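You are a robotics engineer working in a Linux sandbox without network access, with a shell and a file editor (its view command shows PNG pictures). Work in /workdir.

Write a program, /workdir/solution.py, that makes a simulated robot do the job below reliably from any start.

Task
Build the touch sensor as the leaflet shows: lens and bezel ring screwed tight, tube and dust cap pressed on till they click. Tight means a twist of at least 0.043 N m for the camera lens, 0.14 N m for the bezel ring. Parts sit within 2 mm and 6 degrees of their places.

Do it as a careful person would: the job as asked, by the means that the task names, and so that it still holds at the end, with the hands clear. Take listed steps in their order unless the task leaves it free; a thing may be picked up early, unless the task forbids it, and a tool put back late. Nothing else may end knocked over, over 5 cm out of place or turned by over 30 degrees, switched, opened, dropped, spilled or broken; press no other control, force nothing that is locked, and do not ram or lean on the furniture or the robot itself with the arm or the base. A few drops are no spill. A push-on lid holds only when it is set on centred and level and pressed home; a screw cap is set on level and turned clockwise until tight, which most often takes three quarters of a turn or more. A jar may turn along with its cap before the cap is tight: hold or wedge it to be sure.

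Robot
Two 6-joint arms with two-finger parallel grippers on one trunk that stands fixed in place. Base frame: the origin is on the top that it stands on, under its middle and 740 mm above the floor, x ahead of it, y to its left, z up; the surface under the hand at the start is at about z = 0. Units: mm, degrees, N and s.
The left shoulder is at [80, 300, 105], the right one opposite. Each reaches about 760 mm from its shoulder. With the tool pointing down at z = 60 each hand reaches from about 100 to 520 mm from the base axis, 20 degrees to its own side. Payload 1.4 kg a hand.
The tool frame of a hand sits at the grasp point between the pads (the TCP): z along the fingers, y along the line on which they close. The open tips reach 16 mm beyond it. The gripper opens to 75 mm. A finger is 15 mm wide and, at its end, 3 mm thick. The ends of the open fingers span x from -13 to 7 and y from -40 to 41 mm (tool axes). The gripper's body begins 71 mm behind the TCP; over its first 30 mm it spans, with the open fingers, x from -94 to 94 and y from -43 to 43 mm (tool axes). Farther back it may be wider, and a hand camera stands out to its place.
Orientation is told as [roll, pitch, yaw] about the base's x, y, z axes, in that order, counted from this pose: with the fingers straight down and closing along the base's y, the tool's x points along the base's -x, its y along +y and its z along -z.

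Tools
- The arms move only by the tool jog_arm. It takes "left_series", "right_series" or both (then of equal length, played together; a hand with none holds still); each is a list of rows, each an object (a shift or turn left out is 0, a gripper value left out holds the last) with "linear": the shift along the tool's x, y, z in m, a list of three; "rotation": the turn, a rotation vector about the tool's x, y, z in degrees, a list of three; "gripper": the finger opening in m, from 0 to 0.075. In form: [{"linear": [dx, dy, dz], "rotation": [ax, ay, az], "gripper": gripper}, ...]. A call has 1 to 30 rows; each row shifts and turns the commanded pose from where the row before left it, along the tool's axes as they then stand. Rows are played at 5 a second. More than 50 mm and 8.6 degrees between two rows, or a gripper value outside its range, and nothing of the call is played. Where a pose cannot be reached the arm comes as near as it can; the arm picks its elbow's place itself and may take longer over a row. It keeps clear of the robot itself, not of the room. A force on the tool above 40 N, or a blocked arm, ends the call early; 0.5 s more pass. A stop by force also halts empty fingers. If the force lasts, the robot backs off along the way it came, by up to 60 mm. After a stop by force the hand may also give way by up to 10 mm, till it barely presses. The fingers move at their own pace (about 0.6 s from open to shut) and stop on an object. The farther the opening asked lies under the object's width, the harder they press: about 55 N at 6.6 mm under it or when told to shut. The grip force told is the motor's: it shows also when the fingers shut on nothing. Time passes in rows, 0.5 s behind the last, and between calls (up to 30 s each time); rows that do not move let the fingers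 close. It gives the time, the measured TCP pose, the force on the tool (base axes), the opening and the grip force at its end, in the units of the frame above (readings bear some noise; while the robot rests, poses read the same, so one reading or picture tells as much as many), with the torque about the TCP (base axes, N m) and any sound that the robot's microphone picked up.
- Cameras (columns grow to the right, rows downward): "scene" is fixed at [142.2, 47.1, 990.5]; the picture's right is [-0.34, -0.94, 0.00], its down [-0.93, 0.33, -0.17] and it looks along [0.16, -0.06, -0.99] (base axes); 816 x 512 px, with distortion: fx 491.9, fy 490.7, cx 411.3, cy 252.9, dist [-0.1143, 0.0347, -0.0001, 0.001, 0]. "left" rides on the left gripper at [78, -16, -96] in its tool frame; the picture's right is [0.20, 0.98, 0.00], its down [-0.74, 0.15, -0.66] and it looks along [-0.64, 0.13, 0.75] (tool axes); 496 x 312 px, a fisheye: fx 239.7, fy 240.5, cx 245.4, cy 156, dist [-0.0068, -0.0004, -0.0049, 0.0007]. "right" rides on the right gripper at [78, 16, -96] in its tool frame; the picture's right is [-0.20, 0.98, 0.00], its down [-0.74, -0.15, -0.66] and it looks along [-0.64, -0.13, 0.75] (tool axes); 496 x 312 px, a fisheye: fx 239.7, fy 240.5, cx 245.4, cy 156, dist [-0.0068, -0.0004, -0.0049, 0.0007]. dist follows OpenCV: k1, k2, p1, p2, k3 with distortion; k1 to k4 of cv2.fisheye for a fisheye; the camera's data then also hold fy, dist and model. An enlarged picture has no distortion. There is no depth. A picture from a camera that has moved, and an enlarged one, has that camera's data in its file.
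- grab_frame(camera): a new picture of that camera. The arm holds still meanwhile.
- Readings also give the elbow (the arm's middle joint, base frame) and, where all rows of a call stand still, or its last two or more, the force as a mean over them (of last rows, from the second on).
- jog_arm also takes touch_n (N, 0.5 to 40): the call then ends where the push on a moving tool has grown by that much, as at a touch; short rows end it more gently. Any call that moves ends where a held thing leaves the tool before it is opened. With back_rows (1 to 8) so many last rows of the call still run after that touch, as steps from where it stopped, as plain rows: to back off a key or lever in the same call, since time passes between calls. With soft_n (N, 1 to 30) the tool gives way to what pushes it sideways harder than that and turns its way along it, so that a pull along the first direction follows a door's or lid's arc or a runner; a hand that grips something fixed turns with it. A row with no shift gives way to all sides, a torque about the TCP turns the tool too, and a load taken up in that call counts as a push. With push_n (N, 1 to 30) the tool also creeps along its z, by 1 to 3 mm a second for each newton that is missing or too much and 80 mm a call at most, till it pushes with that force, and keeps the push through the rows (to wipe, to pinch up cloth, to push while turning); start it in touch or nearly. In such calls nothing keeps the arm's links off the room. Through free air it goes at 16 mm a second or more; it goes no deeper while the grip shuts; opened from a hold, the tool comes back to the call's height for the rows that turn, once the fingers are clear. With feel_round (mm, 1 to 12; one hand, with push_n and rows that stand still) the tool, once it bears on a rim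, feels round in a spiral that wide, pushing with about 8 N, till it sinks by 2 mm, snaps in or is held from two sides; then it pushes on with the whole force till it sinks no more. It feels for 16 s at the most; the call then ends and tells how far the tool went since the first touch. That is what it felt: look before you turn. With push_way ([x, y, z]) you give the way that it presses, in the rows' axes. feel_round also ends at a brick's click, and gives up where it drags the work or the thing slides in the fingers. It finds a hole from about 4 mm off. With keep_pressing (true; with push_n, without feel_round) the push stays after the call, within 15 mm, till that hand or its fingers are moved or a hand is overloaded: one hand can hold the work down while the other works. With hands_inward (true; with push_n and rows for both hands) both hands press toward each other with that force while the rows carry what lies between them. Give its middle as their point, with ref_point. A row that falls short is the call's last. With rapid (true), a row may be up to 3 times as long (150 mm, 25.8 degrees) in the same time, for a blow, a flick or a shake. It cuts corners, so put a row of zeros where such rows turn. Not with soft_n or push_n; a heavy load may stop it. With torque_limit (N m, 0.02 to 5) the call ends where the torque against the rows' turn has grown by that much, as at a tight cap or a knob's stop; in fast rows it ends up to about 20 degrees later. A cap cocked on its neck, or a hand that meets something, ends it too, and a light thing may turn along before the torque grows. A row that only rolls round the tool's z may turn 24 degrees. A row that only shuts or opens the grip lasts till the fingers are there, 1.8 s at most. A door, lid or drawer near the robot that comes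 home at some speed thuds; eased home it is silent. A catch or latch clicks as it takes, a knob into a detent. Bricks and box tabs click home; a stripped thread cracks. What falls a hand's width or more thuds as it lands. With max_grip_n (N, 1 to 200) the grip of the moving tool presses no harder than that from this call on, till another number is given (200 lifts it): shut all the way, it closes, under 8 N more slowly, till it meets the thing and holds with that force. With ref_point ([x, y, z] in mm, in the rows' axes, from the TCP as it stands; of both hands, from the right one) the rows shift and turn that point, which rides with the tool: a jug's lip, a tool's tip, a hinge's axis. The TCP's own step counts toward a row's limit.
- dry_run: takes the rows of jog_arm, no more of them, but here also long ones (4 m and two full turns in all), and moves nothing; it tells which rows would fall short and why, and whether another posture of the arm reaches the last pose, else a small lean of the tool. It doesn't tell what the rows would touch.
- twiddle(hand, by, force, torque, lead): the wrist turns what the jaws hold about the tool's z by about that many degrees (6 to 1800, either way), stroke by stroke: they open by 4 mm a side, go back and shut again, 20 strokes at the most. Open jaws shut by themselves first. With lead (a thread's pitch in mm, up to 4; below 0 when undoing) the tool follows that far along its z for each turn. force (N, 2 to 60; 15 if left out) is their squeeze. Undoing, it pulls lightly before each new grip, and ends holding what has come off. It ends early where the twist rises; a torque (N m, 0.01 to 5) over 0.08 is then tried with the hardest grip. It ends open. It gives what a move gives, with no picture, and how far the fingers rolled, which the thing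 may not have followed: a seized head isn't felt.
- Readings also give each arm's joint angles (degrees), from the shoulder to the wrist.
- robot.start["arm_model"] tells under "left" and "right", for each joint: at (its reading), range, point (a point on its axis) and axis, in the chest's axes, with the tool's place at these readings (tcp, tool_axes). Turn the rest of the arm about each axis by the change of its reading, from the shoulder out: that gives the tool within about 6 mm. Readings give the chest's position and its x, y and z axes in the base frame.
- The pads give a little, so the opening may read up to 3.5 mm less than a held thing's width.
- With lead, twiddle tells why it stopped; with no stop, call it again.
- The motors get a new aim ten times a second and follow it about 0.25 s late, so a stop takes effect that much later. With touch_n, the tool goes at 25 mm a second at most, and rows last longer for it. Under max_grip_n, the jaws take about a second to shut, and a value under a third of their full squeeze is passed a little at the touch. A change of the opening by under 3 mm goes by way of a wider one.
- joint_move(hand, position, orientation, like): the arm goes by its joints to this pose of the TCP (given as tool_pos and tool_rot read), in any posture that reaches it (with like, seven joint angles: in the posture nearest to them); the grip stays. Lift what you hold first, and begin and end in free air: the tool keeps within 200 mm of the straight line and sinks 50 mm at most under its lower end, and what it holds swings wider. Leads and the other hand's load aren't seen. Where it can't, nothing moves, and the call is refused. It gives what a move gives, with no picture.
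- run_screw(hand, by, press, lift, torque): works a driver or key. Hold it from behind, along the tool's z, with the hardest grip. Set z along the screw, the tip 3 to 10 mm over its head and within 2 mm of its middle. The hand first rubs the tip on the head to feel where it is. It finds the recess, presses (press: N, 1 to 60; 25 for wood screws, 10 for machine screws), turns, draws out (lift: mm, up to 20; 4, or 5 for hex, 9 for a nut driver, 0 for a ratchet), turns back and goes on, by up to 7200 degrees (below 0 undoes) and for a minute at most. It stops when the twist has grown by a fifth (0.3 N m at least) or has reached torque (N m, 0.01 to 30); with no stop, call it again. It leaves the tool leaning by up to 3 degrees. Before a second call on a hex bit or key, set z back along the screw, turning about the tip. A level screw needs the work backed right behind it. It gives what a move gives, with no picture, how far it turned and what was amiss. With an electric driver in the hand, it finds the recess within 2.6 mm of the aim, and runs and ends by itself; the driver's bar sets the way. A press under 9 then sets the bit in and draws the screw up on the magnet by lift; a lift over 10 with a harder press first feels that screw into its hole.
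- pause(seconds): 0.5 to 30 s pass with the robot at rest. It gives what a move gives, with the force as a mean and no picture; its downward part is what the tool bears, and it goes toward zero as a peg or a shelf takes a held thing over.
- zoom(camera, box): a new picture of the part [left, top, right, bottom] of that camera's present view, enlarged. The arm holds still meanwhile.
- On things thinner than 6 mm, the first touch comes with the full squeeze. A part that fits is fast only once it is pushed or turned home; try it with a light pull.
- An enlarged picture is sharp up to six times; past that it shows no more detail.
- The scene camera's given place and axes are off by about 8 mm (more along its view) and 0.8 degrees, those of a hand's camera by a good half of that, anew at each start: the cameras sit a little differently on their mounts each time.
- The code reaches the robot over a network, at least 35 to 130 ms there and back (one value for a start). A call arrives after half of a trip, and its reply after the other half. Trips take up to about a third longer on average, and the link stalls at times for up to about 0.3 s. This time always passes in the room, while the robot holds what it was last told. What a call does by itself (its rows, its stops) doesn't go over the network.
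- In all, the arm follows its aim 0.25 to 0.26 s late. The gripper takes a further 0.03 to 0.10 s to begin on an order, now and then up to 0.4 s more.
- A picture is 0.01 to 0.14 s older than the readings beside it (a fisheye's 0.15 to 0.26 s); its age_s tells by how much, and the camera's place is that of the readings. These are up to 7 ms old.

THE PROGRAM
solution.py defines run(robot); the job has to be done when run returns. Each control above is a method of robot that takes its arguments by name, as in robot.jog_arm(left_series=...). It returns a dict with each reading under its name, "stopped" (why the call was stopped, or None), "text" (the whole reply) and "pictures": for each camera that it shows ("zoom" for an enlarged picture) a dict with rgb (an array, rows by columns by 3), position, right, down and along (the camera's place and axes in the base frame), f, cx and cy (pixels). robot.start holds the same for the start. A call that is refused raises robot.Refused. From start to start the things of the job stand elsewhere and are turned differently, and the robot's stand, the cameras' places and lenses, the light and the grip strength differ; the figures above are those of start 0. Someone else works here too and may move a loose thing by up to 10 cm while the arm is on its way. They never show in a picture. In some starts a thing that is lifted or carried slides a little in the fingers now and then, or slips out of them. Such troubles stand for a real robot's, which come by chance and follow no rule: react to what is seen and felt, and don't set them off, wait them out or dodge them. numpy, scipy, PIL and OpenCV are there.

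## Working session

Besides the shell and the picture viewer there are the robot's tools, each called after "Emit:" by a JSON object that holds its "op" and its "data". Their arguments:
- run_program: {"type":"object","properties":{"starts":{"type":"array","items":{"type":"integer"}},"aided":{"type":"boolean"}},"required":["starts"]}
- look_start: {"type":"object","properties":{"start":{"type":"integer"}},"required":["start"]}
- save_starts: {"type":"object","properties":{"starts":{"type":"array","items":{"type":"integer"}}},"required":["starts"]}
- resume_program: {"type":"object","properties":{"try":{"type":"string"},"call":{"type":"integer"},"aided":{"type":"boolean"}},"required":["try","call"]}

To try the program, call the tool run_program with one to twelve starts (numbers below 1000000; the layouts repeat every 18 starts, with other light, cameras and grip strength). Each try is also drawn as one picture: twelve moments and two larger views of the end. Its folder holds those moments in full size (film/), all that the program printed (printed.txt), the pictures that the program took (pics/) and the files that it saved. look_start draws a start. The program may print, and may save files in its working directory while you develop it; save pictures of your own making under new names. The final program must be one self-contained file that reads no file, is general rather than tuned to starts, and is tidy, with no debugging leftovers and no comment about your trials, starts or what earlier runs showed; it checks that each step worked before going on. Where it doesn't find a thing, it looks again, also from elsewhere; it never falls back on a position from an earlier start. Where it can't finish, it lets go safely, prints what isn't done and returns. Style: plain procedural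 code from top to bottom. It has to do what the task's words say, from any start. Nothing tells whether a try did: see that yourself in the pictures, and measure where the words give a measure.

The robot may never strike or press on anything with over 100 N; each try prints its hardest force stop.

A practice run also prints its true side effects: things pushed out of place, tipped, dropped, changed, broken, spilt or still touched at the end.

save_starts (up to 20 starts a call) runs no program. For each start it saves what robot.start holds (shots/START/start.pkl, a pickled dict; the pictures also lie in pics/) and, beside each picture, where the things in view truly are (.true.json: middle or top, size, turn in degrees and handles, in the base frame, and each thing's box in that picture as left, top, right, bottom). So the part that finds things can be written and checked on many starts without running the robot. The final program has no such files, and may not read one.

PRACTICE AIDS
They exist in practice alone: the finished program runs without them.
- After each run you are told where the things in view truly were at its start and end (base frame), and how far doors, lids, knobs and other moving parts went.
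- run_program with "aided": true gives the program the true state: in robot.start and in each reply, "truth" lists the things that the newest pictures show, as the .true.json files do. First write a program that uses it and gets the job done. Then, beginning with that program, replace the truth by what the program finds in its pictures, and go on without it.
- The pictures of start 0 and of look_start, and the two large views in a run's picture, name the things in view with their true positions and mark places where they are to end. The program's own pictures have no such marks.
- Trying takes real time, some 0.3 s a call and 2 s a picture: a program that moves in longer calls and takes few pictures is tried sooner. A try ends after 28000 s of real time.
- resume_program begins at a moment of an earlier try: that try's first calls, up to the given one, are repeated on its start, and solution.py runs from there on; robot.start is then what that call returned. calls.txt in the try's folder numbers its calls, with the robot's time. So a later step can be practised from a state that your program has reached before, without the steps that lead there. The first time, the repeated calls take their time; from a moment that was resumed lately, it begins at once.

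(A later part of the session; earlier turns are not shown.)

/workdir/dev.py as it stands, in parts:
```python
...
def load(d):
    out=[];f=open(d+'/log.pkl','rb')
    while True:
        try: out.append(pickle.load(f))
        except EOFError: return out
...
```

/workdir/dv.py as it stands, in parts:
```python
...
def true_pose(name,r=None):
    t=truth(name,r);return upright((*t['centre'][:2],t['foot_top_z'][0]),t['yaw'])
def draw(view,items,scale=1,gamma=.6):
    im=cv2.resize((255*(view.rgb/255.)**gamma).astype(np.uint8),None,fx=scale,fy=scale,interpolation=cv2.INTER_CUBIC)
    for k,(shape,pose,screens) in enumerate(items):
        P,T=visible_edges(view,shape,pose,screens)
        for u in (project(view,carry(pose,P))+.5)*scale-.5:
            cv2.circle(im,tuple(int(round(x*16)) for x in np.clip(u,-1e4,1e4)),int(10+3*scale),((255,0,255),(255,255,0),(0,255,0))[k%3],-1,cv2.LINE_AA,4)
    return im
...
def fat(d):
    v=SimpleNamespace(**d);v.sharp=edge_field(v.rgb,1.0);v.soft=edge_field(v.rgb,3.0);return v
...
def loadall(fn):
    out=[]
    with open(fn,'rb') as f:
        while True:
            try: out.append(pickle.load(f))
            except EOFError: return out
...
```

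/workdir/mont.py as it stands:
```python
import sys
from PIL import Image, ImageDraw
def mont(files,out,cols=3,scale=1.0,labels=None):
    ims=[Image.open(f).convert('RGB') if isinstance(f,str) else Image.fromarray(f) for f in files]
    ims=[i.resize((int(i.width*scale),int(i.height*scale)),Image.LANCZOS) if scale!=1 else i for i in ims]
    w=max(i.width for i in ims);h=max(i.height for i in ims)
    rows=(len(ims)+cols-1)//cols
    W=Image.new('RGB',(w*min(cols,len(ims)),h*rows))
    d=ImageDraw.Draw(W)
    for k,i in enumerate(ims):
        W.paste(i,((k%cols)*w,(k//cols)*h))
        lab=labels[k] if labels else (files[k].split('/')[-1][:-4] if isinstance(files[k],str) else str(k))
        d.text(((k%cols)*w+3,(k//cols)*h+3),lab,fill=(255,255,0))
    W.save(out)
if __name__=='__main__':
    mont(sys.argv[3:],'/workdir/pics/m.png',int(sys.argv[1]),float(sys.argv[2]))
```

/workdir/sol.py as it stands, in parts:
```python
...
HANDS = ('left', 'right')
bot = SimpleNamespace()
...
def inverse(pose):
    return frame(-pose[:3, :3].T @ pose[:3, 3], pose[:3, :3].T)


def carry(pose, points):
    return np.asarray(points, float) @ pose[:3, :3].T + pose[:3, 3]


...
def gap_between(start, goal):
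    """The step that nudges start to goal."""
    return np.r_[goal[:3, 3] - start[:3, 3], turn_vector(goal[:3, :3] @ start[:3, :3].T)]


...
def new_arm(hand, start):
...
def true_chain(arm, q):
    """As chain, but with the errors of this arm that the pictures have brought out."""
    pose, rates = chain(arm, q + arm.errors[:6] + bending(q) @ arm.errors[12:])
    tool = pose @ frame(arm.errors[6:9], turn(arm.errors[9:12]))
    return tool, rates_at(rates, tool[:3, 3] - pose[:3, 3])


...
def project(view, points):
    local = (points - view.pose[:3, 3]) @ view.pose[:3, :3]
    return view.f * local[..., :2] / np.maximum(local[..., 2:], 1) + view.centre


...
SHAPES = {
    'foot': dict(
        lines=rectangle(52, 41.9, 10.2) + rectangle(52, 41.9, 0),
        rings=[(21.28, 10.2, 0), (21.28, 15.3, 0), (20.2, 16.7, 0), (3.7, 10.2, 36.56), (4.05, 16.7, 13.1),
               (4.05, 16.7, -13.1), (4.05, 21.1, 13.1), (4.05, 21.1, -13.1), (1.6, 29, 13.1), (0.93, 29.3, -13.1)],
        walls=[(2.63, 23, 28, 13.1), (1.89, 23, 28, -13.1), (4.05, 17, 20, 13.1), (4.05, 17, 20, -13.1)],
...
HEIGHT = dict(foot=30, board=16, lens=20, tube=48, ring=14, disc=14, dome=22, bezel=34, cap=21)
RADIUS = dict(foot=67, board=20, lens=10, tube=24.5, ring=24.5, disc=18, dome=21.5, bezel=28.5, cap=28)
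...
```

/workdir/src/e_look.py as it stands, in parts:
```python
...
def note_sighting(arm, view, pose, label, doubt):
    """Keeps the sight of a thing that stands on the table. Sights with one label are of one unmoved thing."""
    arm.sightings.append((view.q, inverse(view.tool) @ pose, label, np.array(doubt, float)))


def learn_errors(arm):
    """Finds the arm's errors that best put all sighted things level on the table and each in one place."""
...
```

Emit:
{"op": "run_program", "data": {"starts": [6,9,8,12], "aided": true}}

```text
start 6: the program ran to its end; ended at 290 s after 227 calls; force stops 0; side effects: none; picture: runs/008_start6/film.png
truly, at the start (base frame, mm): sensor foot middle [228.0, 28.0, 15.0], turned 104.0 degrees; camera board middle [268.0, 204.0, 8.0], turned 98.0 degrees; light ring middle [159.0, 183.0, 7.0], turned 59.0 degrees; acrylic disc middle [327.0, 133.0, 7.0], turned -17.0 degrees; gel dome middle [433.0, -25.0, 11.0], turned -92.0 degrees; camera lens middle [377.0, 291.0, 10.0], turned -94.0 degrees; sensor tube middle [340.0, 48.0, 24.0], turned -104.0 degrees; bezel ring middle [299.0, -164.0, 17.0], turned -103.0 degrees; dust cap middle [287.0, -261.0, 11.0], turned -16.0 degrees; lens holder middle [255.0, 305.0, 6.0], turned -90.0 degrees; second sensor tote middle [560.0, -360.0, 38.0], turned -90.0 degrees; leaflet middle [601.0, 39.0, 133.0], turned -95.0 degrees; first sensor tote middle [560.0, 560.0, 38.0], turned -90.0 degrees
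truly, at the end (base frame, mm): sensor foot middle [228.0, 28.0, 15.0], turned 104.0 degrees; camera board middle [268.0, 204.0, 8.0], turned 98.0 degrees; light ring middle [159.0, 183.0, 7.0], turned 59.0 degrees; acrylic disc middle [327.0, 133.0, 7.0], turned -17.0 degrees; gel dome middle [433.0, -25.0, 11.0], turned -92.0 degrees; camera lens middle [377.0, 291.0, 10.0], turned -94.0 degrees; sensor tube middle [340.0, 48.0, 24.0], turned -104.0 degrees; bezel ring middle [299.0, -164.0, 17.0], turned -103.0 degrees; dust cap middle [287.0, -261.0, 11.0], turned -16.0 degrees; lens holder middle [255.0, 305.0, 6.0], turned -90.0 degrees; second sensor tote middle [560.0, -360.0, 38.0], turned -90.0 degrees; first sensor tote middle [560.0, 560.0, 38.0], turned -90.0 degrees
left [[ 3.49 -0.64 -3.97 -0.    0.02 -0.01]
 [ 3.51 -0.59 -4.02  0.01  0.02 -0.  ]
 [ 3.53 -0.58 -4.03  0.03  0.01 -0.01]]
right [[-3.19 -2.57  3.89  0.07 -0.02 -0.01]
 [-3.25 -2.63  3.96  0.07 -0.02 -0.02]
 [-3.27 -2.66  4.    0.07 -0.02 -0.03]]
cal0 foot [-2.2  -4.92  2.2  -0.19 -0.65  2.11] 0.53
cal1 foot [-6.85 -4.78  2.08 -2.22 -0.56  2.52] 0.59
cal2 foot [ 1.57 -1.48  3.2  -1.36  1.    2.61] 0.64
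cal0 board [ 0.31 -1.15  1.89 -0.   -0.61  1.82] 0.57
cal1 board [-3.5  -2.83  0.51 -1.28 -1.11  1.99] 0.6
cal0 lens [ 2.05  0.51 -2.26 -0.11 -0.52 -0.  ] 0.58
cal2 lens [-0.14  5.23 -2.97  0.77  1.11 -0.  ] 0.6
cal0 tube [-1.13 -3.59  1.72 -0.12 -0.04  0.  ] 0.5
cal2 tube [ 2.86  0.57  1.83 -0.75 -0.04 -0.  ] 0.49
cal0 disc [ 1.82 -2.24 -2.33 -0.5  -0.87  0.  ] 0.65
cal2 disc [ 2.98  3.52 -3.37  0.63 -0.46 -0.  ] 0.63
True 4.0 [ 0.15  0.32 -0.34 -0.05  0.09  0.1 ]
True 6.4 [ 0.07  0.32 -0.41 -0.05  0.09  0.1 ]
True 2.6 [ 0.35 -0.    0.   -0.04 -0.14  0.  ]
True 5.7 [ 0.34 -0.05 -0.23 -0.05  0.09 -0.  ]
True 2.6 [-0.06 -0.2   0.11  0.   -0.    0.  ]
True 5.7 [ 0.16  0.36 -0.06 -0.1   0.17  0.  ]
True 1.6 [ 0.34 -0.18 -0.04 -0.   -0.    0.1 ]
True 4.8 [-0.23 -0.09 -0.56 -0.01  0.22  0.  ]
True 6.4 [-0.05 -0.08 -0.02  0.14 -0.04 -0.1 ]
True 6.6 [-0.09  0.21  0.28  0.    0.   -0.  ]
False 11.6 [ 0.08  0.36 -0.18  0.09  0.05  0.1 ]
False 11.2 [-0.25  0.99 -0.14  0.09  0.05  0.1 ]
cal0 foot [-7.03 16.56  1.96  2.74  0.64  2.36] 0.55
cal1 foot [-5.06 13.06  3.92  2.85 -1.12  1.54] 0.57
cal2 foot [-10.61  19.82   3.91   2.14  -0.11   2.26] 0.63
cal0 bezel [ 4.59  8.08  0.24  0.62 -2.26 -0.01] 0.53
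cal1 bezel [ 2.21  4.89  2.72  1.33 -1.65 -0.06] 0.5
cal0 cap [ 5.85  2.1  -2.48  0.89 -2.78  0.04] 0.69
cal1 cap [ 3.4  -2.11 -0.25 -0.19 -2.34  0.06] 0.68
True 3.3 [ 0.03 -0.3  -0.3   0.04 -0.14 -0.1 ]
True 2.5 [-0.16  0.14 -0.7   0.01  0.22 -0.  ]
True 9.1 [-0.13  0.1   0.23  0.05  0.09  0.1 ]
True 3.4 [-0.02  0.32  0.01 -0.05 -0.09  0.1 ]
False 11.6 [-0.28 -0.28  0.37 -0.09  0.05 -0.1 ]
True 2.4 [-0.05 -0.17 -0.12 -0.05 -0.09 -0.1 ]
True 8.8 [ 0.04 -0.38  0.14 -0.    0.   -0.1 ]
True 9.7 [ 0.02 -0.29  0.08  0.17 -0.1  -0.1 ]
True 6.6 [0.26 0.27 0.37 0.14 0.04 0.  ]
True 5.6 [-0.06  0.25  0.17  0.    0.    0.1 ]
True 1.6 [-0.21  0.27  0.45  0.01  0.22  0.1 ]
True 3.3 [-0.32  0.1  -0.14 -0.1  -0.17  0.1 ]

start 9: the program ran to its end; ended at 287 s after 221 calls; force stops 0; side effects: none; picture: runs/008_start9/film.png
truly, at the start (base frame, mm): sensor foot middle [297.0, 49.0, 15.0], turned 74.0 degrees; camera board middle [138.0, 195.0, 8.0], turned -19.0 degrees; light ring middle [342.0, 179.0, 7.0], turned -158.0 degrees; acrylic disc middle [189.0, -228.0, 7.0], turned -132.0 degrees; gel dome middle [194.0, -146.0, 11.0], turned 141.0 degrees; camera lens middle [198.0, 115.0, 10.0], turned 10.0 degrees; sensor tube middle [409.0, -7.0, 24.0], turned -62.0 degrees; bezel ring middle [338.0, -196.0, 17.0], turned 157.0 degrees; dust cap middle [328.0, -100.0, 11.0], turned -163.0 degrees; lens holder middle [255.0, 205.0, 6.0], turned -90.0 degrees; first sensor tote middle [560.0, 460.0, 38.0], turned -90.0 degrees; second sensor tote middle [560.0, -460.0, 38.0], turned -90.0 degrees; leaflet middle [619.0, -30.0, 133.0], turned -92.0 degrees
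truly, at the end (base frame, mm): sensor foot middle [297.0, 49.0, 15.0], turned 74.0 degrees; camera board middle [138.0, 195.0, 8.0], turned -19.0 degrees; light ring middle [342.0, 179.0, 7.0], turned -158.0 degrees; acrylic disc middle [189.0, -228.0, 7.0], turned -132.0 degrees; gel dome middle [194.0, -146.0, 11.0], turned 141.0 degrees; camera lens middle [198.0, 115.0, 10.0], turned 10.0 degrees; sensor tube middle [409.0, -7.0, 24.0], turned -62.0 degrees; bezel ring middle [338.0, -196.0, 17.0], turned 157.0 degrees; dust cap middle [328.0, -100.0, 11.0], turned -163.0 degrees; lens holder middle [255.0, 205.0, 6.0], turned -90.0 degrees; first sensor tote middle [560.0, 460.0, 38.0], turned -90.0 degrees; second sensor tote middle [560.0, -460.0, 38.0], turned -90.0 degrees
left [[ 0.75 -2.68  2.96 -0.01  0.05  0.01]
 [ 0.72 -2.69  3.09 -0.01  0.04  0.01]
 [ 0.69 -2.69  3.14 -0.01  0.04  0.01]]
right [[ 5.9   0.93 -6.33  0.    0.01  0.01]
 [ 5.88  0.91 -6.37 -0.    0.01  0.  ]
 [ 5.92  0.89 -6.29  0.    0.01 -0.  ]]
cal0 foot [-5.11  0.31  0.18 -0.73  3.27 -0.06] 0.64
cal1 foot [-7.05 -0.73 -5.6  -2.11  1.84  0.43] 0.61
cal2 foot [-2.15  1.85  0.94 -2.17  2.32  0.44] 0.62
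cal0 lens [-6.28 -0.74 -1.47  0.41  1.71 -0.  ] 0.6
cal2 lens [-2.97  0.7  -1.02 -0.89  1.54  0.  ] 0.58
cal0 ring [-1.73 -1.82 -3.2  -0.98  0.71  0.  ] 0.55
cal2 ring [-1.51 -0.28 -2.26 -1.01  0.98 -0.  ] 0.54
False 12.0 [ 0.62 -0.37  0.11  0.05 -0.09 -0.2 ]
True 5.2 [ 0.18  0.08 -0.22  0.05 -0.09 -0.  ]
False 12.4 [ 0.45 -0.68  0.01  0.05 -0.09 -0.2 ]
True 3.4 [-0.11 -0.1  -0.79  0.09  0.05 -0.1 ]
True 5.3 [-0.25 -0.03  0.69  0.19 -0.12 -0.  ]
True 4.2 [ 0.07 -0.38 -0.37  0.05 -0.09 -0.2 ]
True 8.7 [ 0.13 -0.06 -0.03  0.14 -0.04 -0.  ]
True 5.3 [ 0.33  0.17 -0.17 -0.    0.   -0.1 ]
True 3.5 [ 0.1  -0.31 -0.16  0.    0.   -0.  ]
True 1.7 [ 0.18  0.04 -0.5   0.09  0.05 -0.  ]
True 3.4 [-0.08  0.09 -0.64 -0.   -0.    0.1 ]
True 6.1 [ 0.2   0.11 -0.08 -0.01  0.22 -0.1 ]
cal0 foot [-7.7  22.76  5.9   2.82  0.22  1.29] 0.6
cal1 foot [-3.71 20.03  6.32  3.84 -0.1   0.64] 0.57
cal2 foot [-8.42 24.33  7.25  2.56 -1.35  1.84] 0.53
cal0 dome [-4.08 20.64 -1.12  1.11 -0.15  0.  ] 0.59
cal2 dome [-8.59 24.89 -0.79  2.01 -0.58  0.  ] 0.6
cal0 bezel [ 2.3  10.17 -0.09  0.69 -1.91 -0.05] 0.56
cal1 bezel [ 2.49  8.79  2.14  1.49 -0.58 -0.03] 0.49
cal0 cap [-1.84 17.9  -0.65  3.13 -1.26  0.02] 0.67
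cal1 cap [ 0.48 13.99  2.62  3.73 -1.84  0.21] 0.67
True 2.7 [ 0.31 -0.27 -0.17  0.14  0.04  0.  ]
True 11.1 [0.05 0.06 0.46 0.   0.   0.  ]
True 9.6 [-0.09 -0.02  0.08 -0.19 -0.12  0.  ]
True 4.3 [ 0.09  0.34  0.09 -0.06 -0.31 -0.  ]
True 4.2 [-0.14  0.02  0.36  0.    0.    0.1 ]
True 5.2 [ 0.17  0.08 -0.03  0.05  0.09 -0.4 ]
True 3.4 [0.23 0.32 0.06 0.05 0.09 0.1 ]
True 5.2 [ 0.16  0.04  0.6   0.05  0.09 -0.1 ]
True 9.7 [ 0.1   0.27  0.01  0.05  0.09 -0.  ]
True 4.3 [-0.11 -0.3  -0.18 -0.09  0.05  0.1 ]
True 3.6 [-0.05 -0.18 -0.5  -0.04  0.14  0.1 ]
True 10.5 [ 0.26 -0.23 -0.38 -0.14 -0.04 -0.1 ]

start 8: the program ran to its end; ended at 288 s after 228 calls; force stops 0; side effects: none; picture: runs/008_start8/film.png
truly, at the start (base frame, mm): sensor foot middle [159.0, 16.0, 15.0], turned -4.0 degrees; camera board middle [213.0, -154.0, 8.0], turned -108.0 degrees; light ring middle [354.0, 266.0, 7.0], turned 75.0 degrees; acrylic disc middle [269.0, -91.0, 7.0], turned 32.0 degrees; gel dome middle [287.0, -346.0, 11.0], turned -78.0 degrees; camera lens middle [294.0, 34.0, 10.0], turned -107.0 degrees; sensor tube middle [145.0, 239.0, 24.0], turned -74.0 degrees; bezel ring middle [373.0, 11.0, 17.0], turned 100.0 degrees; dust cap middle [332.0, -254.0, 11.0], turned -173.0 degrees; lens holder middle [255.0, 205.0, 6.0], turned -90.0 degrees; first sensor tote middle [560.0, 460.0, 38.0], turned -90.0 degrees; second sensor tote middle [560.0, -460.0, 38.0], turned -90.0 degrees; leaflet middle [593.0, -12.0, 133.0], turned -99.0 degrees
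truly, at the end (base frame, mm): sensor foot middle [159.0, 16.0, 15.0], turned -4.0 degrees; camera board middle [213.0, -154.0, 8.0], turned -108.0 degrees; light ring middle [354.0, 266.0, 7.0], turned 75.0 degrees; acrylic disc middle [269.0, -91.0, 7.0], turned 32.0 degrees; gel dome middle [287.0, -346.0, 11.0], turned -78.0 degrees; camera lens middle [251.0, 118.0, 10.0], turned -153.0 degrees; sensor tube middle [145.0, 239.0, 24.0], turned -74.0 degrees; bezel ring middle [373.0, 11.0, 17.0], turned 100.0 degrees; dust cap middle [332.0, -254.0, 11.0], turned -173.0 degrees; lens holder middle [255.0, 205.0, 6.0], turned -90.0 degrees; second sensor tote middle [560.0, -460.0, 38.0], turned -90.0 degrees; first sensor tote middle [560.0, 460.0, 38.0], turned -90.0 degrees
left [[ 0.61 -3.19 -3.31  0.03 -0.02 -0.  ]
 [ 0.63 -3.17 -3.51  0.05 -0.02 -0.  ]
 [ 0.63 -3.11 -3.48  0.04 -0.02 -0.01]]
right [[ 5.38 -1.61 -3.36  0.08 -0.01 -0.04]
 [ 5.38 -1.61 -3.42  0.08 -0.   -0.04]
 [ 5.39 -1.6  -3.42  0.08 -0.   -0.04]]
cal0 foot [ 3.37  1.19  0.11 -1.    1.26 -1.56] 0.57
cal1 foot [ 2.09 -0.77 -1.67 -1.55  1.23 -1.64] 0.62
cal2 foot [ 1.05  3.09  2.73  0.13  2.24 -1.22] 0.56
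cal0 lens [ 3.08  3.97 -0.29  0.68  0.41 -0.  ] 0.56
moved lens
cal2 lens [  8.4  -15.15   7.6    0.12  -0.14  -0.  ] 0.29
cal0 ring [-0.49  0.96 -1.15 -0.41  0.82 -0.  ] 0.51
cal2 ring [-1.9  -1.9  -1.07 -0.22  1.    0.  ] 0.52
True 10.3 [-0.1   0.28 -0.07 -0.05  0.09  0.1 ]
True 2.4 [ 0.34 -0.13 -0.83 -0.11  0.4  -0.2 ]
True 4.9 [ 0.3  -0.1  -0.05 -0.05  0.09  0.1 ]
True 3.4 [ 0.02 -0.14 -0.46 -0.1   0.17  0.1 ]
False 11.1 [ 0.2  -1.28 -0.11  0.04  0.14 -0.2 ]
True 0.8 [-0.09  0.08  0.7   0.09  0.05 -0.  ]
True 2.4 [ 0.45  0.07 -0.14 -0.2   0.35 -0.  ]
False 11.2 [ 1.09 -0.48 -0.37 -0.15  0.26  0.1 ]
True 9.8 [ 0.25 -0.21  0.22 -0.    0.    0.  ]
False 11.2 [-0.23  0.7  -0.58 -0.01  0.22  0.  ]
True 3.2 [-0.06 -0.07  0.88  0.09  0.05  0.  ]
True 6.4 [ 0.13 -0.02  0.08  0.04  0.14  0.  ]
cal0 foot [-3.95 -4.26  2.   -1.18  1.87 -1.57] 0.57
cal1 foot [ 2.15 -4.48 -0.44 -0.98  1.62 -1.91] 0.58
cal2 foot [-4.21 -5.43 -2.57  0.16  2.86 -1.52] 0.62
cal0 board [-4.09 -2.39  3.69 -0.49  0.43 -2.24] 0.5
cal1 board [-0.25 -0.67  2.3  -0.32  0.77 -2.12] 0.6
cal0 disc [-1.91  0.12 -3.15  0.83  0.09  0.  ] 0.67
cal2 disc [-4.81 -3.12 -3.34  0.39  1.21  0.  ] 0.64
cal0 dome [ 1.39  2.11 -2.38  0.69  0.36  0.  ] 0.6
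cal2 dome [-1.69  3.47 -4.2  -0.38  0.79  0.  ] 0.61
cal0 cap [-0.97  1.56 -2.23  0.71  1.04 -0.  ] 0.68
cal1 cap [ 0.38 -1.75 -1.88  0.53  1.32 -0.  ] 0.68
True 0.9 [-0.06  0.19 -0.08  0.14  0.04 -0.1 ]
True 5.8 [ 0.41 -0.03 -0.14 -0.04  0.14  0.1 ]
True 3.1 [ 0.15 -0.24  0.01 -0.    0.   -0.1 ]
True 4.0 [ 0.13  0.04  0.   -0.05 -0.09 -0.  ]
True 2.4 [-0.03  0.26  0.15  0.09 -0.05 -0.  ]
True 4.7 [ 0.2   0.04 -0.15 -0.09  0.05 -0.1 ]
True 9.0 [ 0.22  0.04  0.15 -0.09  0.05 -0.  ]
True 7.1 [ 0.01 -0.21 -0.13 -0.14 -0.04 -0.1 ]
True 2.4 [ 0.2  -0.35  0.5   0.05  0.09 -0.  ]
True 4.7 [ 0.07  0.01 -0.25  0.05  0.09 -0.  ]
False 11.3 [-0.05 -0.52  0.1  -0.09  0.05 -0.1 ]
True 3.5 [ 0.17 -0.08 -0.59 -0.02  0.36 -0.2 ]

start 12: the program ran to its end; ended at 366 s after 265 calls; force stops 0; side effects: none; picture: runs/008_start12/film.png
truly, at the start (base frame, mm): sensor foot middle [124.0, 81.0, 15.0], turned 42.0 degrees; camera board middle [419.0, -112.0, 8.0], turned 166.0 degrees; light ring middle [380.0, 112.0, 7.0], turned -52.0 degrees; acrylic disc middle [342.0, -208.0, 7.0], turned 57.0 degrees; gel dome middle [252.0, -220.0, 11.0], turned -44.0 degrees; camera lens middle [309.0, 179.0, 10.0], turned 31.0 degrees; sensor tube middle [252.0, 70.0, 24.0], turned -166.0 degrees; bezel ring middle [150.0, -57.0, 17.0], turned 121.0 degrees; dust cap middle [267.0, -30.0, 11.0], turned 166.0 degrees; lens holder middle [255.0, 205.0, 6.0], turned -90.0 degrees; first sensor tote middle [560.0, 460.0, 38.0], turned -90.0 degrees; second sensor tote middle [560.0, -460.0, 38.0], turned -90.0 degrees; leaflet middle [589.0, -73.0, 133.0], turned -83.0 degrees
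truly, at the end (base frame, mm): sensor foot middle [124.0, 81.0, 15.0], turned 42.0 degrees; camera board middle [419.0, -112.0, 8.0], turned 166.0 degrees; light ring middle [380.0, 112.0, 7.0], turned -52.0 degrees; acrylic disc middle [342.0, -208.0, 7.0], turned 57.0 degrees; gel dome middle [252.0, -220.0, 11.0], turned -44.0 degrees; camera lens middle [309.0, 179.0, 10.0], turned 31.0 degrees; sensor tube middle [252.0, 70.0, 24.0], turned -166.0 degrees; bezel ring middle [150.0, -57.0, 17.0], turned 121.0 degrees; dust cap middle [267.0, -30.0, 11.0], turned 166.0 degrees; lens holder middle [255.0, 205.0, 6.0], turned -90.0 degrees; first sensor tote middle [560.0, 460.0, 38.0], turned -90.0 degrees; second sensor tote middle [560.0, -460.0, 38.0], turned -90.0 degrees
2 foot [ 1.05  9.99  2.52 -0.19  3.26 -0.62] 0.62
cal0 lens [-1.86  2.95 -1.92 -0.56  1.83 -0.  ] 0.56
cal2 lens [-2.9   3.82 -2.38 -0.69  0.82 -0.  ] 0.56
cal0 tube [-3.35  6.98  3.26 -0.23  1.32  0.09] 0.44
cal2 tube [-2.21  7.2   0.58  1.7   0.56 -0.21] 0.4
cal0 ring [-2.36  3.76 -2.02 -0.4   1.97  0.  ] 0.51
cal2 ring [-3.17  4.85 -2.02 -0.11  1.5   0.  ] 0.51
cal0 bezel [ 2.36 10.    3.97  1.79  0.27 -0.11] 0.5
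cal1 bezel [1.71 8.79 4.49 1.27 1.18 0.06] 0.53
cal0 cap [ 1.03  7.12  1.38  0.65  2.56 -0.  ] 0.65
cal1 cap [-2.03  6.2   0.29  1.05  2.65  0.28] 0.66
True 1.6 [ 0.05  0.33  0.53  0.15 -0.26  0.2 ]
False 11.1 [ 0.21  0.62  0.19  0.05 -0.09  0.1 ]
True 1.5 [0.19 0.04 0.31 0.04 0.14 0.2 ]
False 10.9 [-0.6   0.46  0.12  0.04  0.14  0.2 ]
True 2.4 [ 0.03 -0.25 -0.18  0.09  0.05  0.2 ]
True 4.7 [-0.14 -0.31  0.42 -0.    0.   -0.1 ]
False 11.1 [-0.45  0.77 -0.08 -0.01  0.22  0.2 ]
True 3.1 [-0.04 -0.06  0.59  0.1  -0.17 -0.1 ]
True 3.1 [-0.1   0.03  0.03 -0.   -0.   -0.  ]
True 10.4 [ 0.24 -0.32 -0.13 -0.    0.   -0.  ]
True 3.8 [ 0.01 -0.13 -0.4  -0.1   0.17 -0.  ]
True 5.4 [ 0.19  0.26  0.23 -0.05  0.09  0.1 ]
cal0 foot [-4.63  6.87  7.94  1.7  -0.56 -3.24] 0.55
cal1 foot [ 3.38  7.19  4.3   0.96 -1.75 -3.6 ] 0.54
cal2 foot [-5.49  5.1   9.34  1.89 -0.62 -3.35] 0.59
cal0 board [-0.01  1.75  2.8   0.27 -0.26 -3.33] 0.52
cal1 board [ 4.66 -0.81  1.98 -0.52 -0.1  -3.96] 0.53
cal0 tube [-2.36  7.25  5.16  0.03  0.47  0.  ] 0.42
cal2 tube [-3.83  5.12  4.48  0.65 -1.09  0.14] 0.4
cal0 disc [ 3.53  0.54 -3.86  0.06 -2.12  0.  ] 0.63
cal2 disc [-1.04  2.39 -2.01  0.9  -1.19 -0.  ] 0.66
cal0 dome [ 3.74 -0.56 -2.86 -0.63 -0.37 -0.  ] 0.61
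cal2 dome [-0.72  1.9  -2.76 -0.13 -0.23 -0.  ] 0.57
cal0 bezel [-2.39  6.28  3.16  1.87  0.33 -0.  ] 0.53
cal1 bezel [ 3.78  4.41  1.77 -0.05 -0.67 -0.01] 0.54
cal0 cap [ 1.36  4.94  0.67  1.17 -1.71  0.  ] 0.63
cal1 cap [ 4.85  1.89  0.35 -0.09 -1.61 -0.07] 0.67
True 3.8 [-0.23  0.13 -0.31  0.14  0.04  0.  ]
True 1.5 [-0.23 -0.21 -0.44  0.   -0.    0.1 ]
True 5.4 [-0.01 -0.34  0.13  0.09 -0.05 -0.1 ]
True 0.9 [-0.05  0.08  0.49  0.09 -0.05 -0.  ]
True 8.8 [ 0.28 -0.21  0.09  0.04 -0.14 -0.  ]
True 9.2 [ 0.2   0.1  -0.25  0.09 -0.05  0.  ]
False 10.9 [-0.14 -0.92 -0.09 -0.    0.   -0.2 ]
True 10.2 [-0.02 -0.03 -0.26  0.09 -0.05 -0.  ]
True 3.1 [ 0.11  0.21 -0.18  0.14  0.04  0.1 ]
True 9.3 [ 0.21  0.05  0.11  0.09 -0.05  0.  ]
True 5.4 [-0.31  0.03 -0.02  0.09 -0.05  0.  ]
True 3.9 [-0.02  0.27 -0.54  0.14  0.04  0.1 ]
```

```bash
cd /workdir && cat > v1.py <<'E'
from dv import *
import glob
V=[]
for d in sorted(glob.glob('runs/008_*')): V+=[dict(x,run=d) for x in loadall(d+'/views.pkl')]
ims=[]
for name in sys.argv[1:]:
    for x in [x for x in V if x['name']==name][:2]:
        v=fat(x['view']);im=draw(v,[(SHAPES[name],x['pose'],[v.fingers])],scale=3)
        c=project(v,carry(x['pose'],(0,0,HEIGHT[name]/2)))*3;r=int(3*v.f*(RADIUS[name]*1.15+HEIGHT[name]*.25)/np.linalg.norm(v.pose[:3,3]-x['pose'][:3,3])*1.1)
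        ims.append(cv2.resize(cv2.getRectSubPix(im,(2*r,2*r),tuple(c)),(480,480),interpolation=cv2.INTER_AREA))
mont(ims,'pics/m.png',4)
E
python3 v1.py board lens tube ring disc dome bezel cap
```

```text
(no output)
```

View /workdir/pics/m.png

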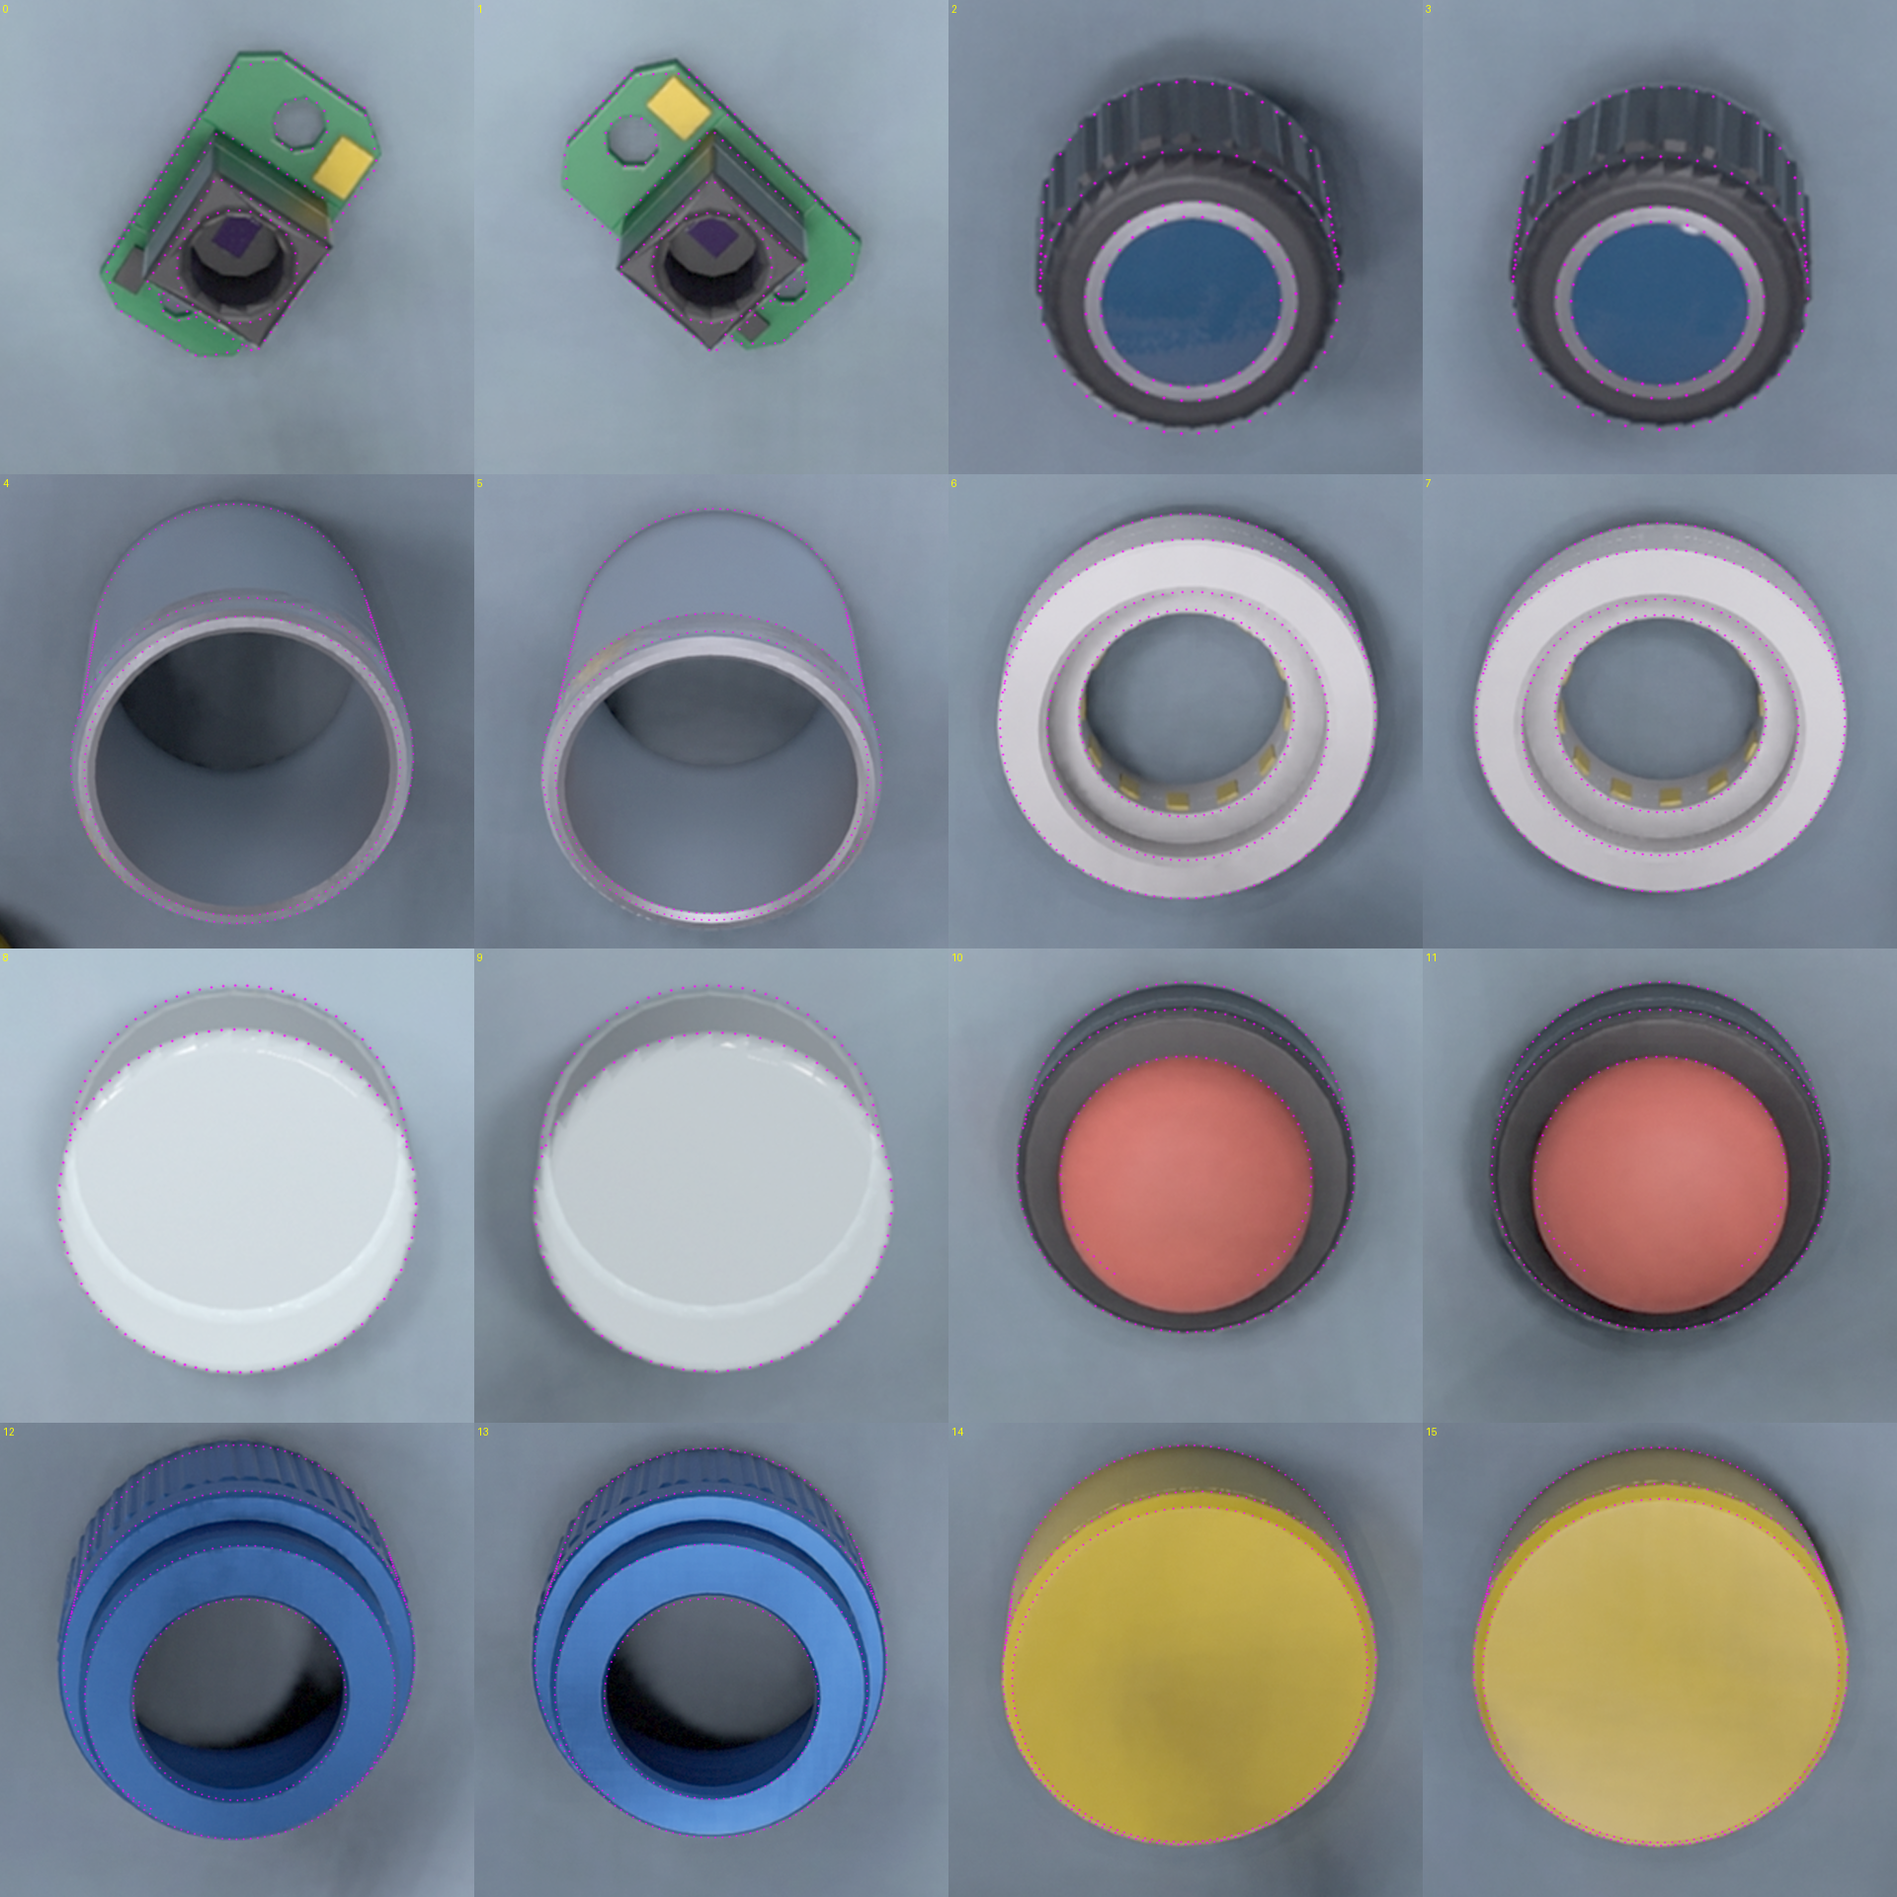

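```bash
cd /workdir && cat > v2.py <<'E'
from dv import *
import glob
for d in sorted(glob.glob('runs/008_*')):
    L=load(d);st=L[0][2];bot.reply=st
    V=loadall(d+'/views.pkl')
    for h in HANDS:
        X=[x for x in V if x['hand']==h and np.linalg.norm(gap_between(true_pose(x['name'],x),x['pose'])[:3])<40]
        X=[x for x in X if not(x['name']=='lens' and 'start8' in d)]
        for use in ('foot','all'):
            arm=new_arm(h,st)
            for x in X:
                if use=='all' or x['name']=='foot':
                    n=x['name'];v=SimpleNamespace(**x['view'])
                    note_sighting(arm,v,x['pose'],n,[1,1,1,.4,.4,.4] if n=='foot' else [1,1,4,.7,.7,99])
            learn_errors(arm)
            E=np.array([gap_between(true_pose(x['name'],x),true_chain(arm,x['view']['q'])[0]@inverse(x['view']['tool'])@x['pose']) for x in X])
            if use=='all':
                print(d[5:],h,arm.errors.round(1))
                print('   ',' '.join(f"{x['name']}:{e[2]:.1f}" for x,e in zip(X,E)))
                print('   foot',E[:3].round(1).tolist())
            print('   ',use,'sd',E[:,:5].std(0),'mean',E[:,:5].mean(0))
E
python3 v2.py
```

```text
    foot sd [3.38 0.63 3.18 0.8  0.82] mean [ 6.86 10.95  1.41  0.9  -0.55]
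008_start12 left [ 0.   0.   0.1 -1.4  1.6  1.1  1.9 -0.4 -1.6  0.1  0.  -0.1 -0.3 -0.2]
    foot:-1.3 foot:-1.0 foot:1.6 lens:-2.1 lens:-3.1 tube:3.1 tube:-0.1 ring:-1.7 ring:-2.4 bezel:4.3 bezel:6.4 cap:1.9 cap:2.4
   foot [[8.5, 4.2, -1.3, -0.3, 0.0, 0.3], [8.2, 4.4, -1.0, -0.1, 0.3, 0.4], [8.3, 5.4, 1.6, -0.6, 1.3, 0.6]]
    all sd [1.65 0.66 2.79 0.62 0.79] mean [ 7.36  5.4   0.61  0.33 -0.17]
    foot sd [0.95 1.31 3.37 0.52 0.8 ] mean [-7.54 -1.95 -4.72 -0.11  0.84]
008_start12 right [ 0.   0.2  1.7 -0.8 -0.5 -1.6  2.2 -1.  -2.9 -0.   0.2 -0.2  0.9 -0.2]
    foot:1.4 foot:-1.4 foot:2.8 board:-4.3 board:-4.3 tube:-2.4 tube:-3.1 disc:-7.9 disc:-6.3 dome:-5.8 dome:-6.1 bezel:-0.4 bezel:-1.2 cap:-4.5 cap:-4.1
   foot [[-6.3, -1.0, 1.4, 0.2, 0.2, -1.4], [-3.1, -0.1, -1.4, -0.0, -0.7, -1.8], [-5.1, 0.6, 2.8, 0.6, -0.2, -1.6]]
    all sd [0.99 1.16 2.88 0.56 0.77] mean [-4.9  -1.04 -3.19 -0.01  0.31]
    foot sd [2.41 1.17 2.56 0.78 0.6 ] mean [-6.72  7.88 -2.24  0.47  0.14]
008_start6 left [ 0.  -0.4  1.2  0.2  0.7 -1.2  3.5  1.  -0.7  0.9 -0.3  0.1 -0.  -0.1]
    foot:0.6 foot:0.3 foot:0.4 board:-0.1 board:-1.8 lens:-3.8 lens:-5.8 tube:0.7 tube:-0.6 disc:-3.8 disc:-6.2
   foot [[-4.8, 6.2, 0.6, 0.3, -0.1, 0.8], [-4.5, 5.4, 0.3, -0.5, -0.0, 1.2], [-4.3, 6.1, 0.4, -0.8, 0.5, 1.2]]
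    all sd [1.86 1.01 2.49 0.67 0.5 ] mean [-6.26  6.15 -1.82  0.12  0.18]
    foot sd [0.65 1.38 2.5  0.64 0.64] mean [-13.11  -1.25  -2.49  -0.61   0.09]
008_start6 right [ 0.   0.1  0.9  1.3  0.5  1.3  1.9  1.4 -1.   0.4  0.   0.1  0.1 -0.1]
    foot:-0.5 foot:0.1 foot:0.8 bezel:-1.4 bezel:-0.4 cap:-3.9 cap:-3.1
   foot [[-13.2, 3.1, -0.5, 0.2, 1.0, 1.0], [-11.6, 3.4, 0.1, 0.3, -0.1, 0.2], [-12.4, 4.5, 0.8, 0.1, -0.0, 0.9]]
    all sd [1.67 2.25 1.61 0.54 0.57] mean [-10.54   1.25  -1.2   -0.31   0.07]
    foot sd [5.02 1.2  1.32 0.75 0.37] mean [ 5.7   5.98 -0.93  0.51  0.21]
008_start8 left [ 0.  -0.   0.1  0.   2.1  0.7 -0.2 -0.9  0.2  1.1  0.1 -0.  -0.   0. ]
    foot:-0.2 foot:-0.5 foot:1.0 ring:-1.4 ring:-2.9
   foot [[9.0, 3.8, -0.2, -0.5, 0.4, -0.8], [9.3, 4.3, -0.5, -0.1, -0.3, -0.9], [9.3, 4.7, 1.0, 0.1, 0.3, -0.5]]
    all sd [4.5  1.22 1.3  0.68 0.36] mean [ 5.53  5.23 -0.81  0.3   0.27]
    foot sd [2.11 2.47 2.03 0.86 0.67] mean [ 6.44 -5.43 -1.13 -0.57 -0.57]
008_start8 right [-0.  -0.2  0.3 -1.3  1.5 -1.   1.7 -1.4 -1.3 -0.5  0.4 -0.  -0.1 -0.1]
    foot:2.2 foot:-0.8 foot:-0.8 board:3.4 board:1.4 disc:-3.1 disc:-1.7 dome:-2.5 dome:-2.9 cap:-2.2 cap:-2.5
   foot [[5.0, -3.0, 2.2, -0.7, 0.7, -0.5], [8.1, -2.9, -0.8, 0.0, 0.2, -0.9], [5.9, -0.6, -0.8, 0.4, 1.1, -0.5]]
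    all sd [1.36 1.83 2.12 0.68 0.65] mean [ 5.12 -4.17 -0.87 -0.34 -0.1 ]
    foot sd [1.44 0.98 1.47 0.85 0.68] mean [ 4.35 10.07 -1.11  0.86 -0.62]
008_start9 left [ 0.  -0.2  0.2 -0.4  2.7 -1.   2.6 -0.3 -1.4  0.5 -0.2  0.2  0.1 -0.1]
    foot:1.6 foot:-1.9 foot:0.6 lens:-0.3 lens:-1.6 ring:-1.7 ring:-2.6
   foot [[3.4, 9.1, 1.6, 0.4, 1.2, -1.2], [4.8, 7.4, -1.9, -0.7, -0.0, -0.7], [4.9, 8.8, 0.6, -0.6, -0.1, -0.7]]
    all sd [1.1  0.91 1.42 0.77 0.68] mean [ 3.54  8.26 -0.86  0.46 -0.25]
    foot sd [1.35 2.12 2.92 0.78 0.67] mean [-14.6    1.81  -3.89  -0.38   0.26]
008_start9 right [ 0.   0.   1.4  1.5  1.2 -1.2  2.2  1.7 -1.5  0.  -1.  -0.3  1.  -0. ]
    foot:-0.3 foot:-1.1 foot:2.0 dome:-2.4 dome:-2.1 bezel:-1.9 bezel:-1.6 cap:-3.5 cap:-2.0
   foot [[-14.0, 5.6, -0.3, 0.2, 0.5, 2.8], [-11.4, 5.0, -1.1, 0.2, 0.2, 2.3], [-12.2, 6.2, 2.0, -0.1, -0.0, 3.4]]
    all sd [0.8  2.31 1.47 0.7  0.56] mean [-12.89   3.74  -1.42  -0.06   0.1 ]
```

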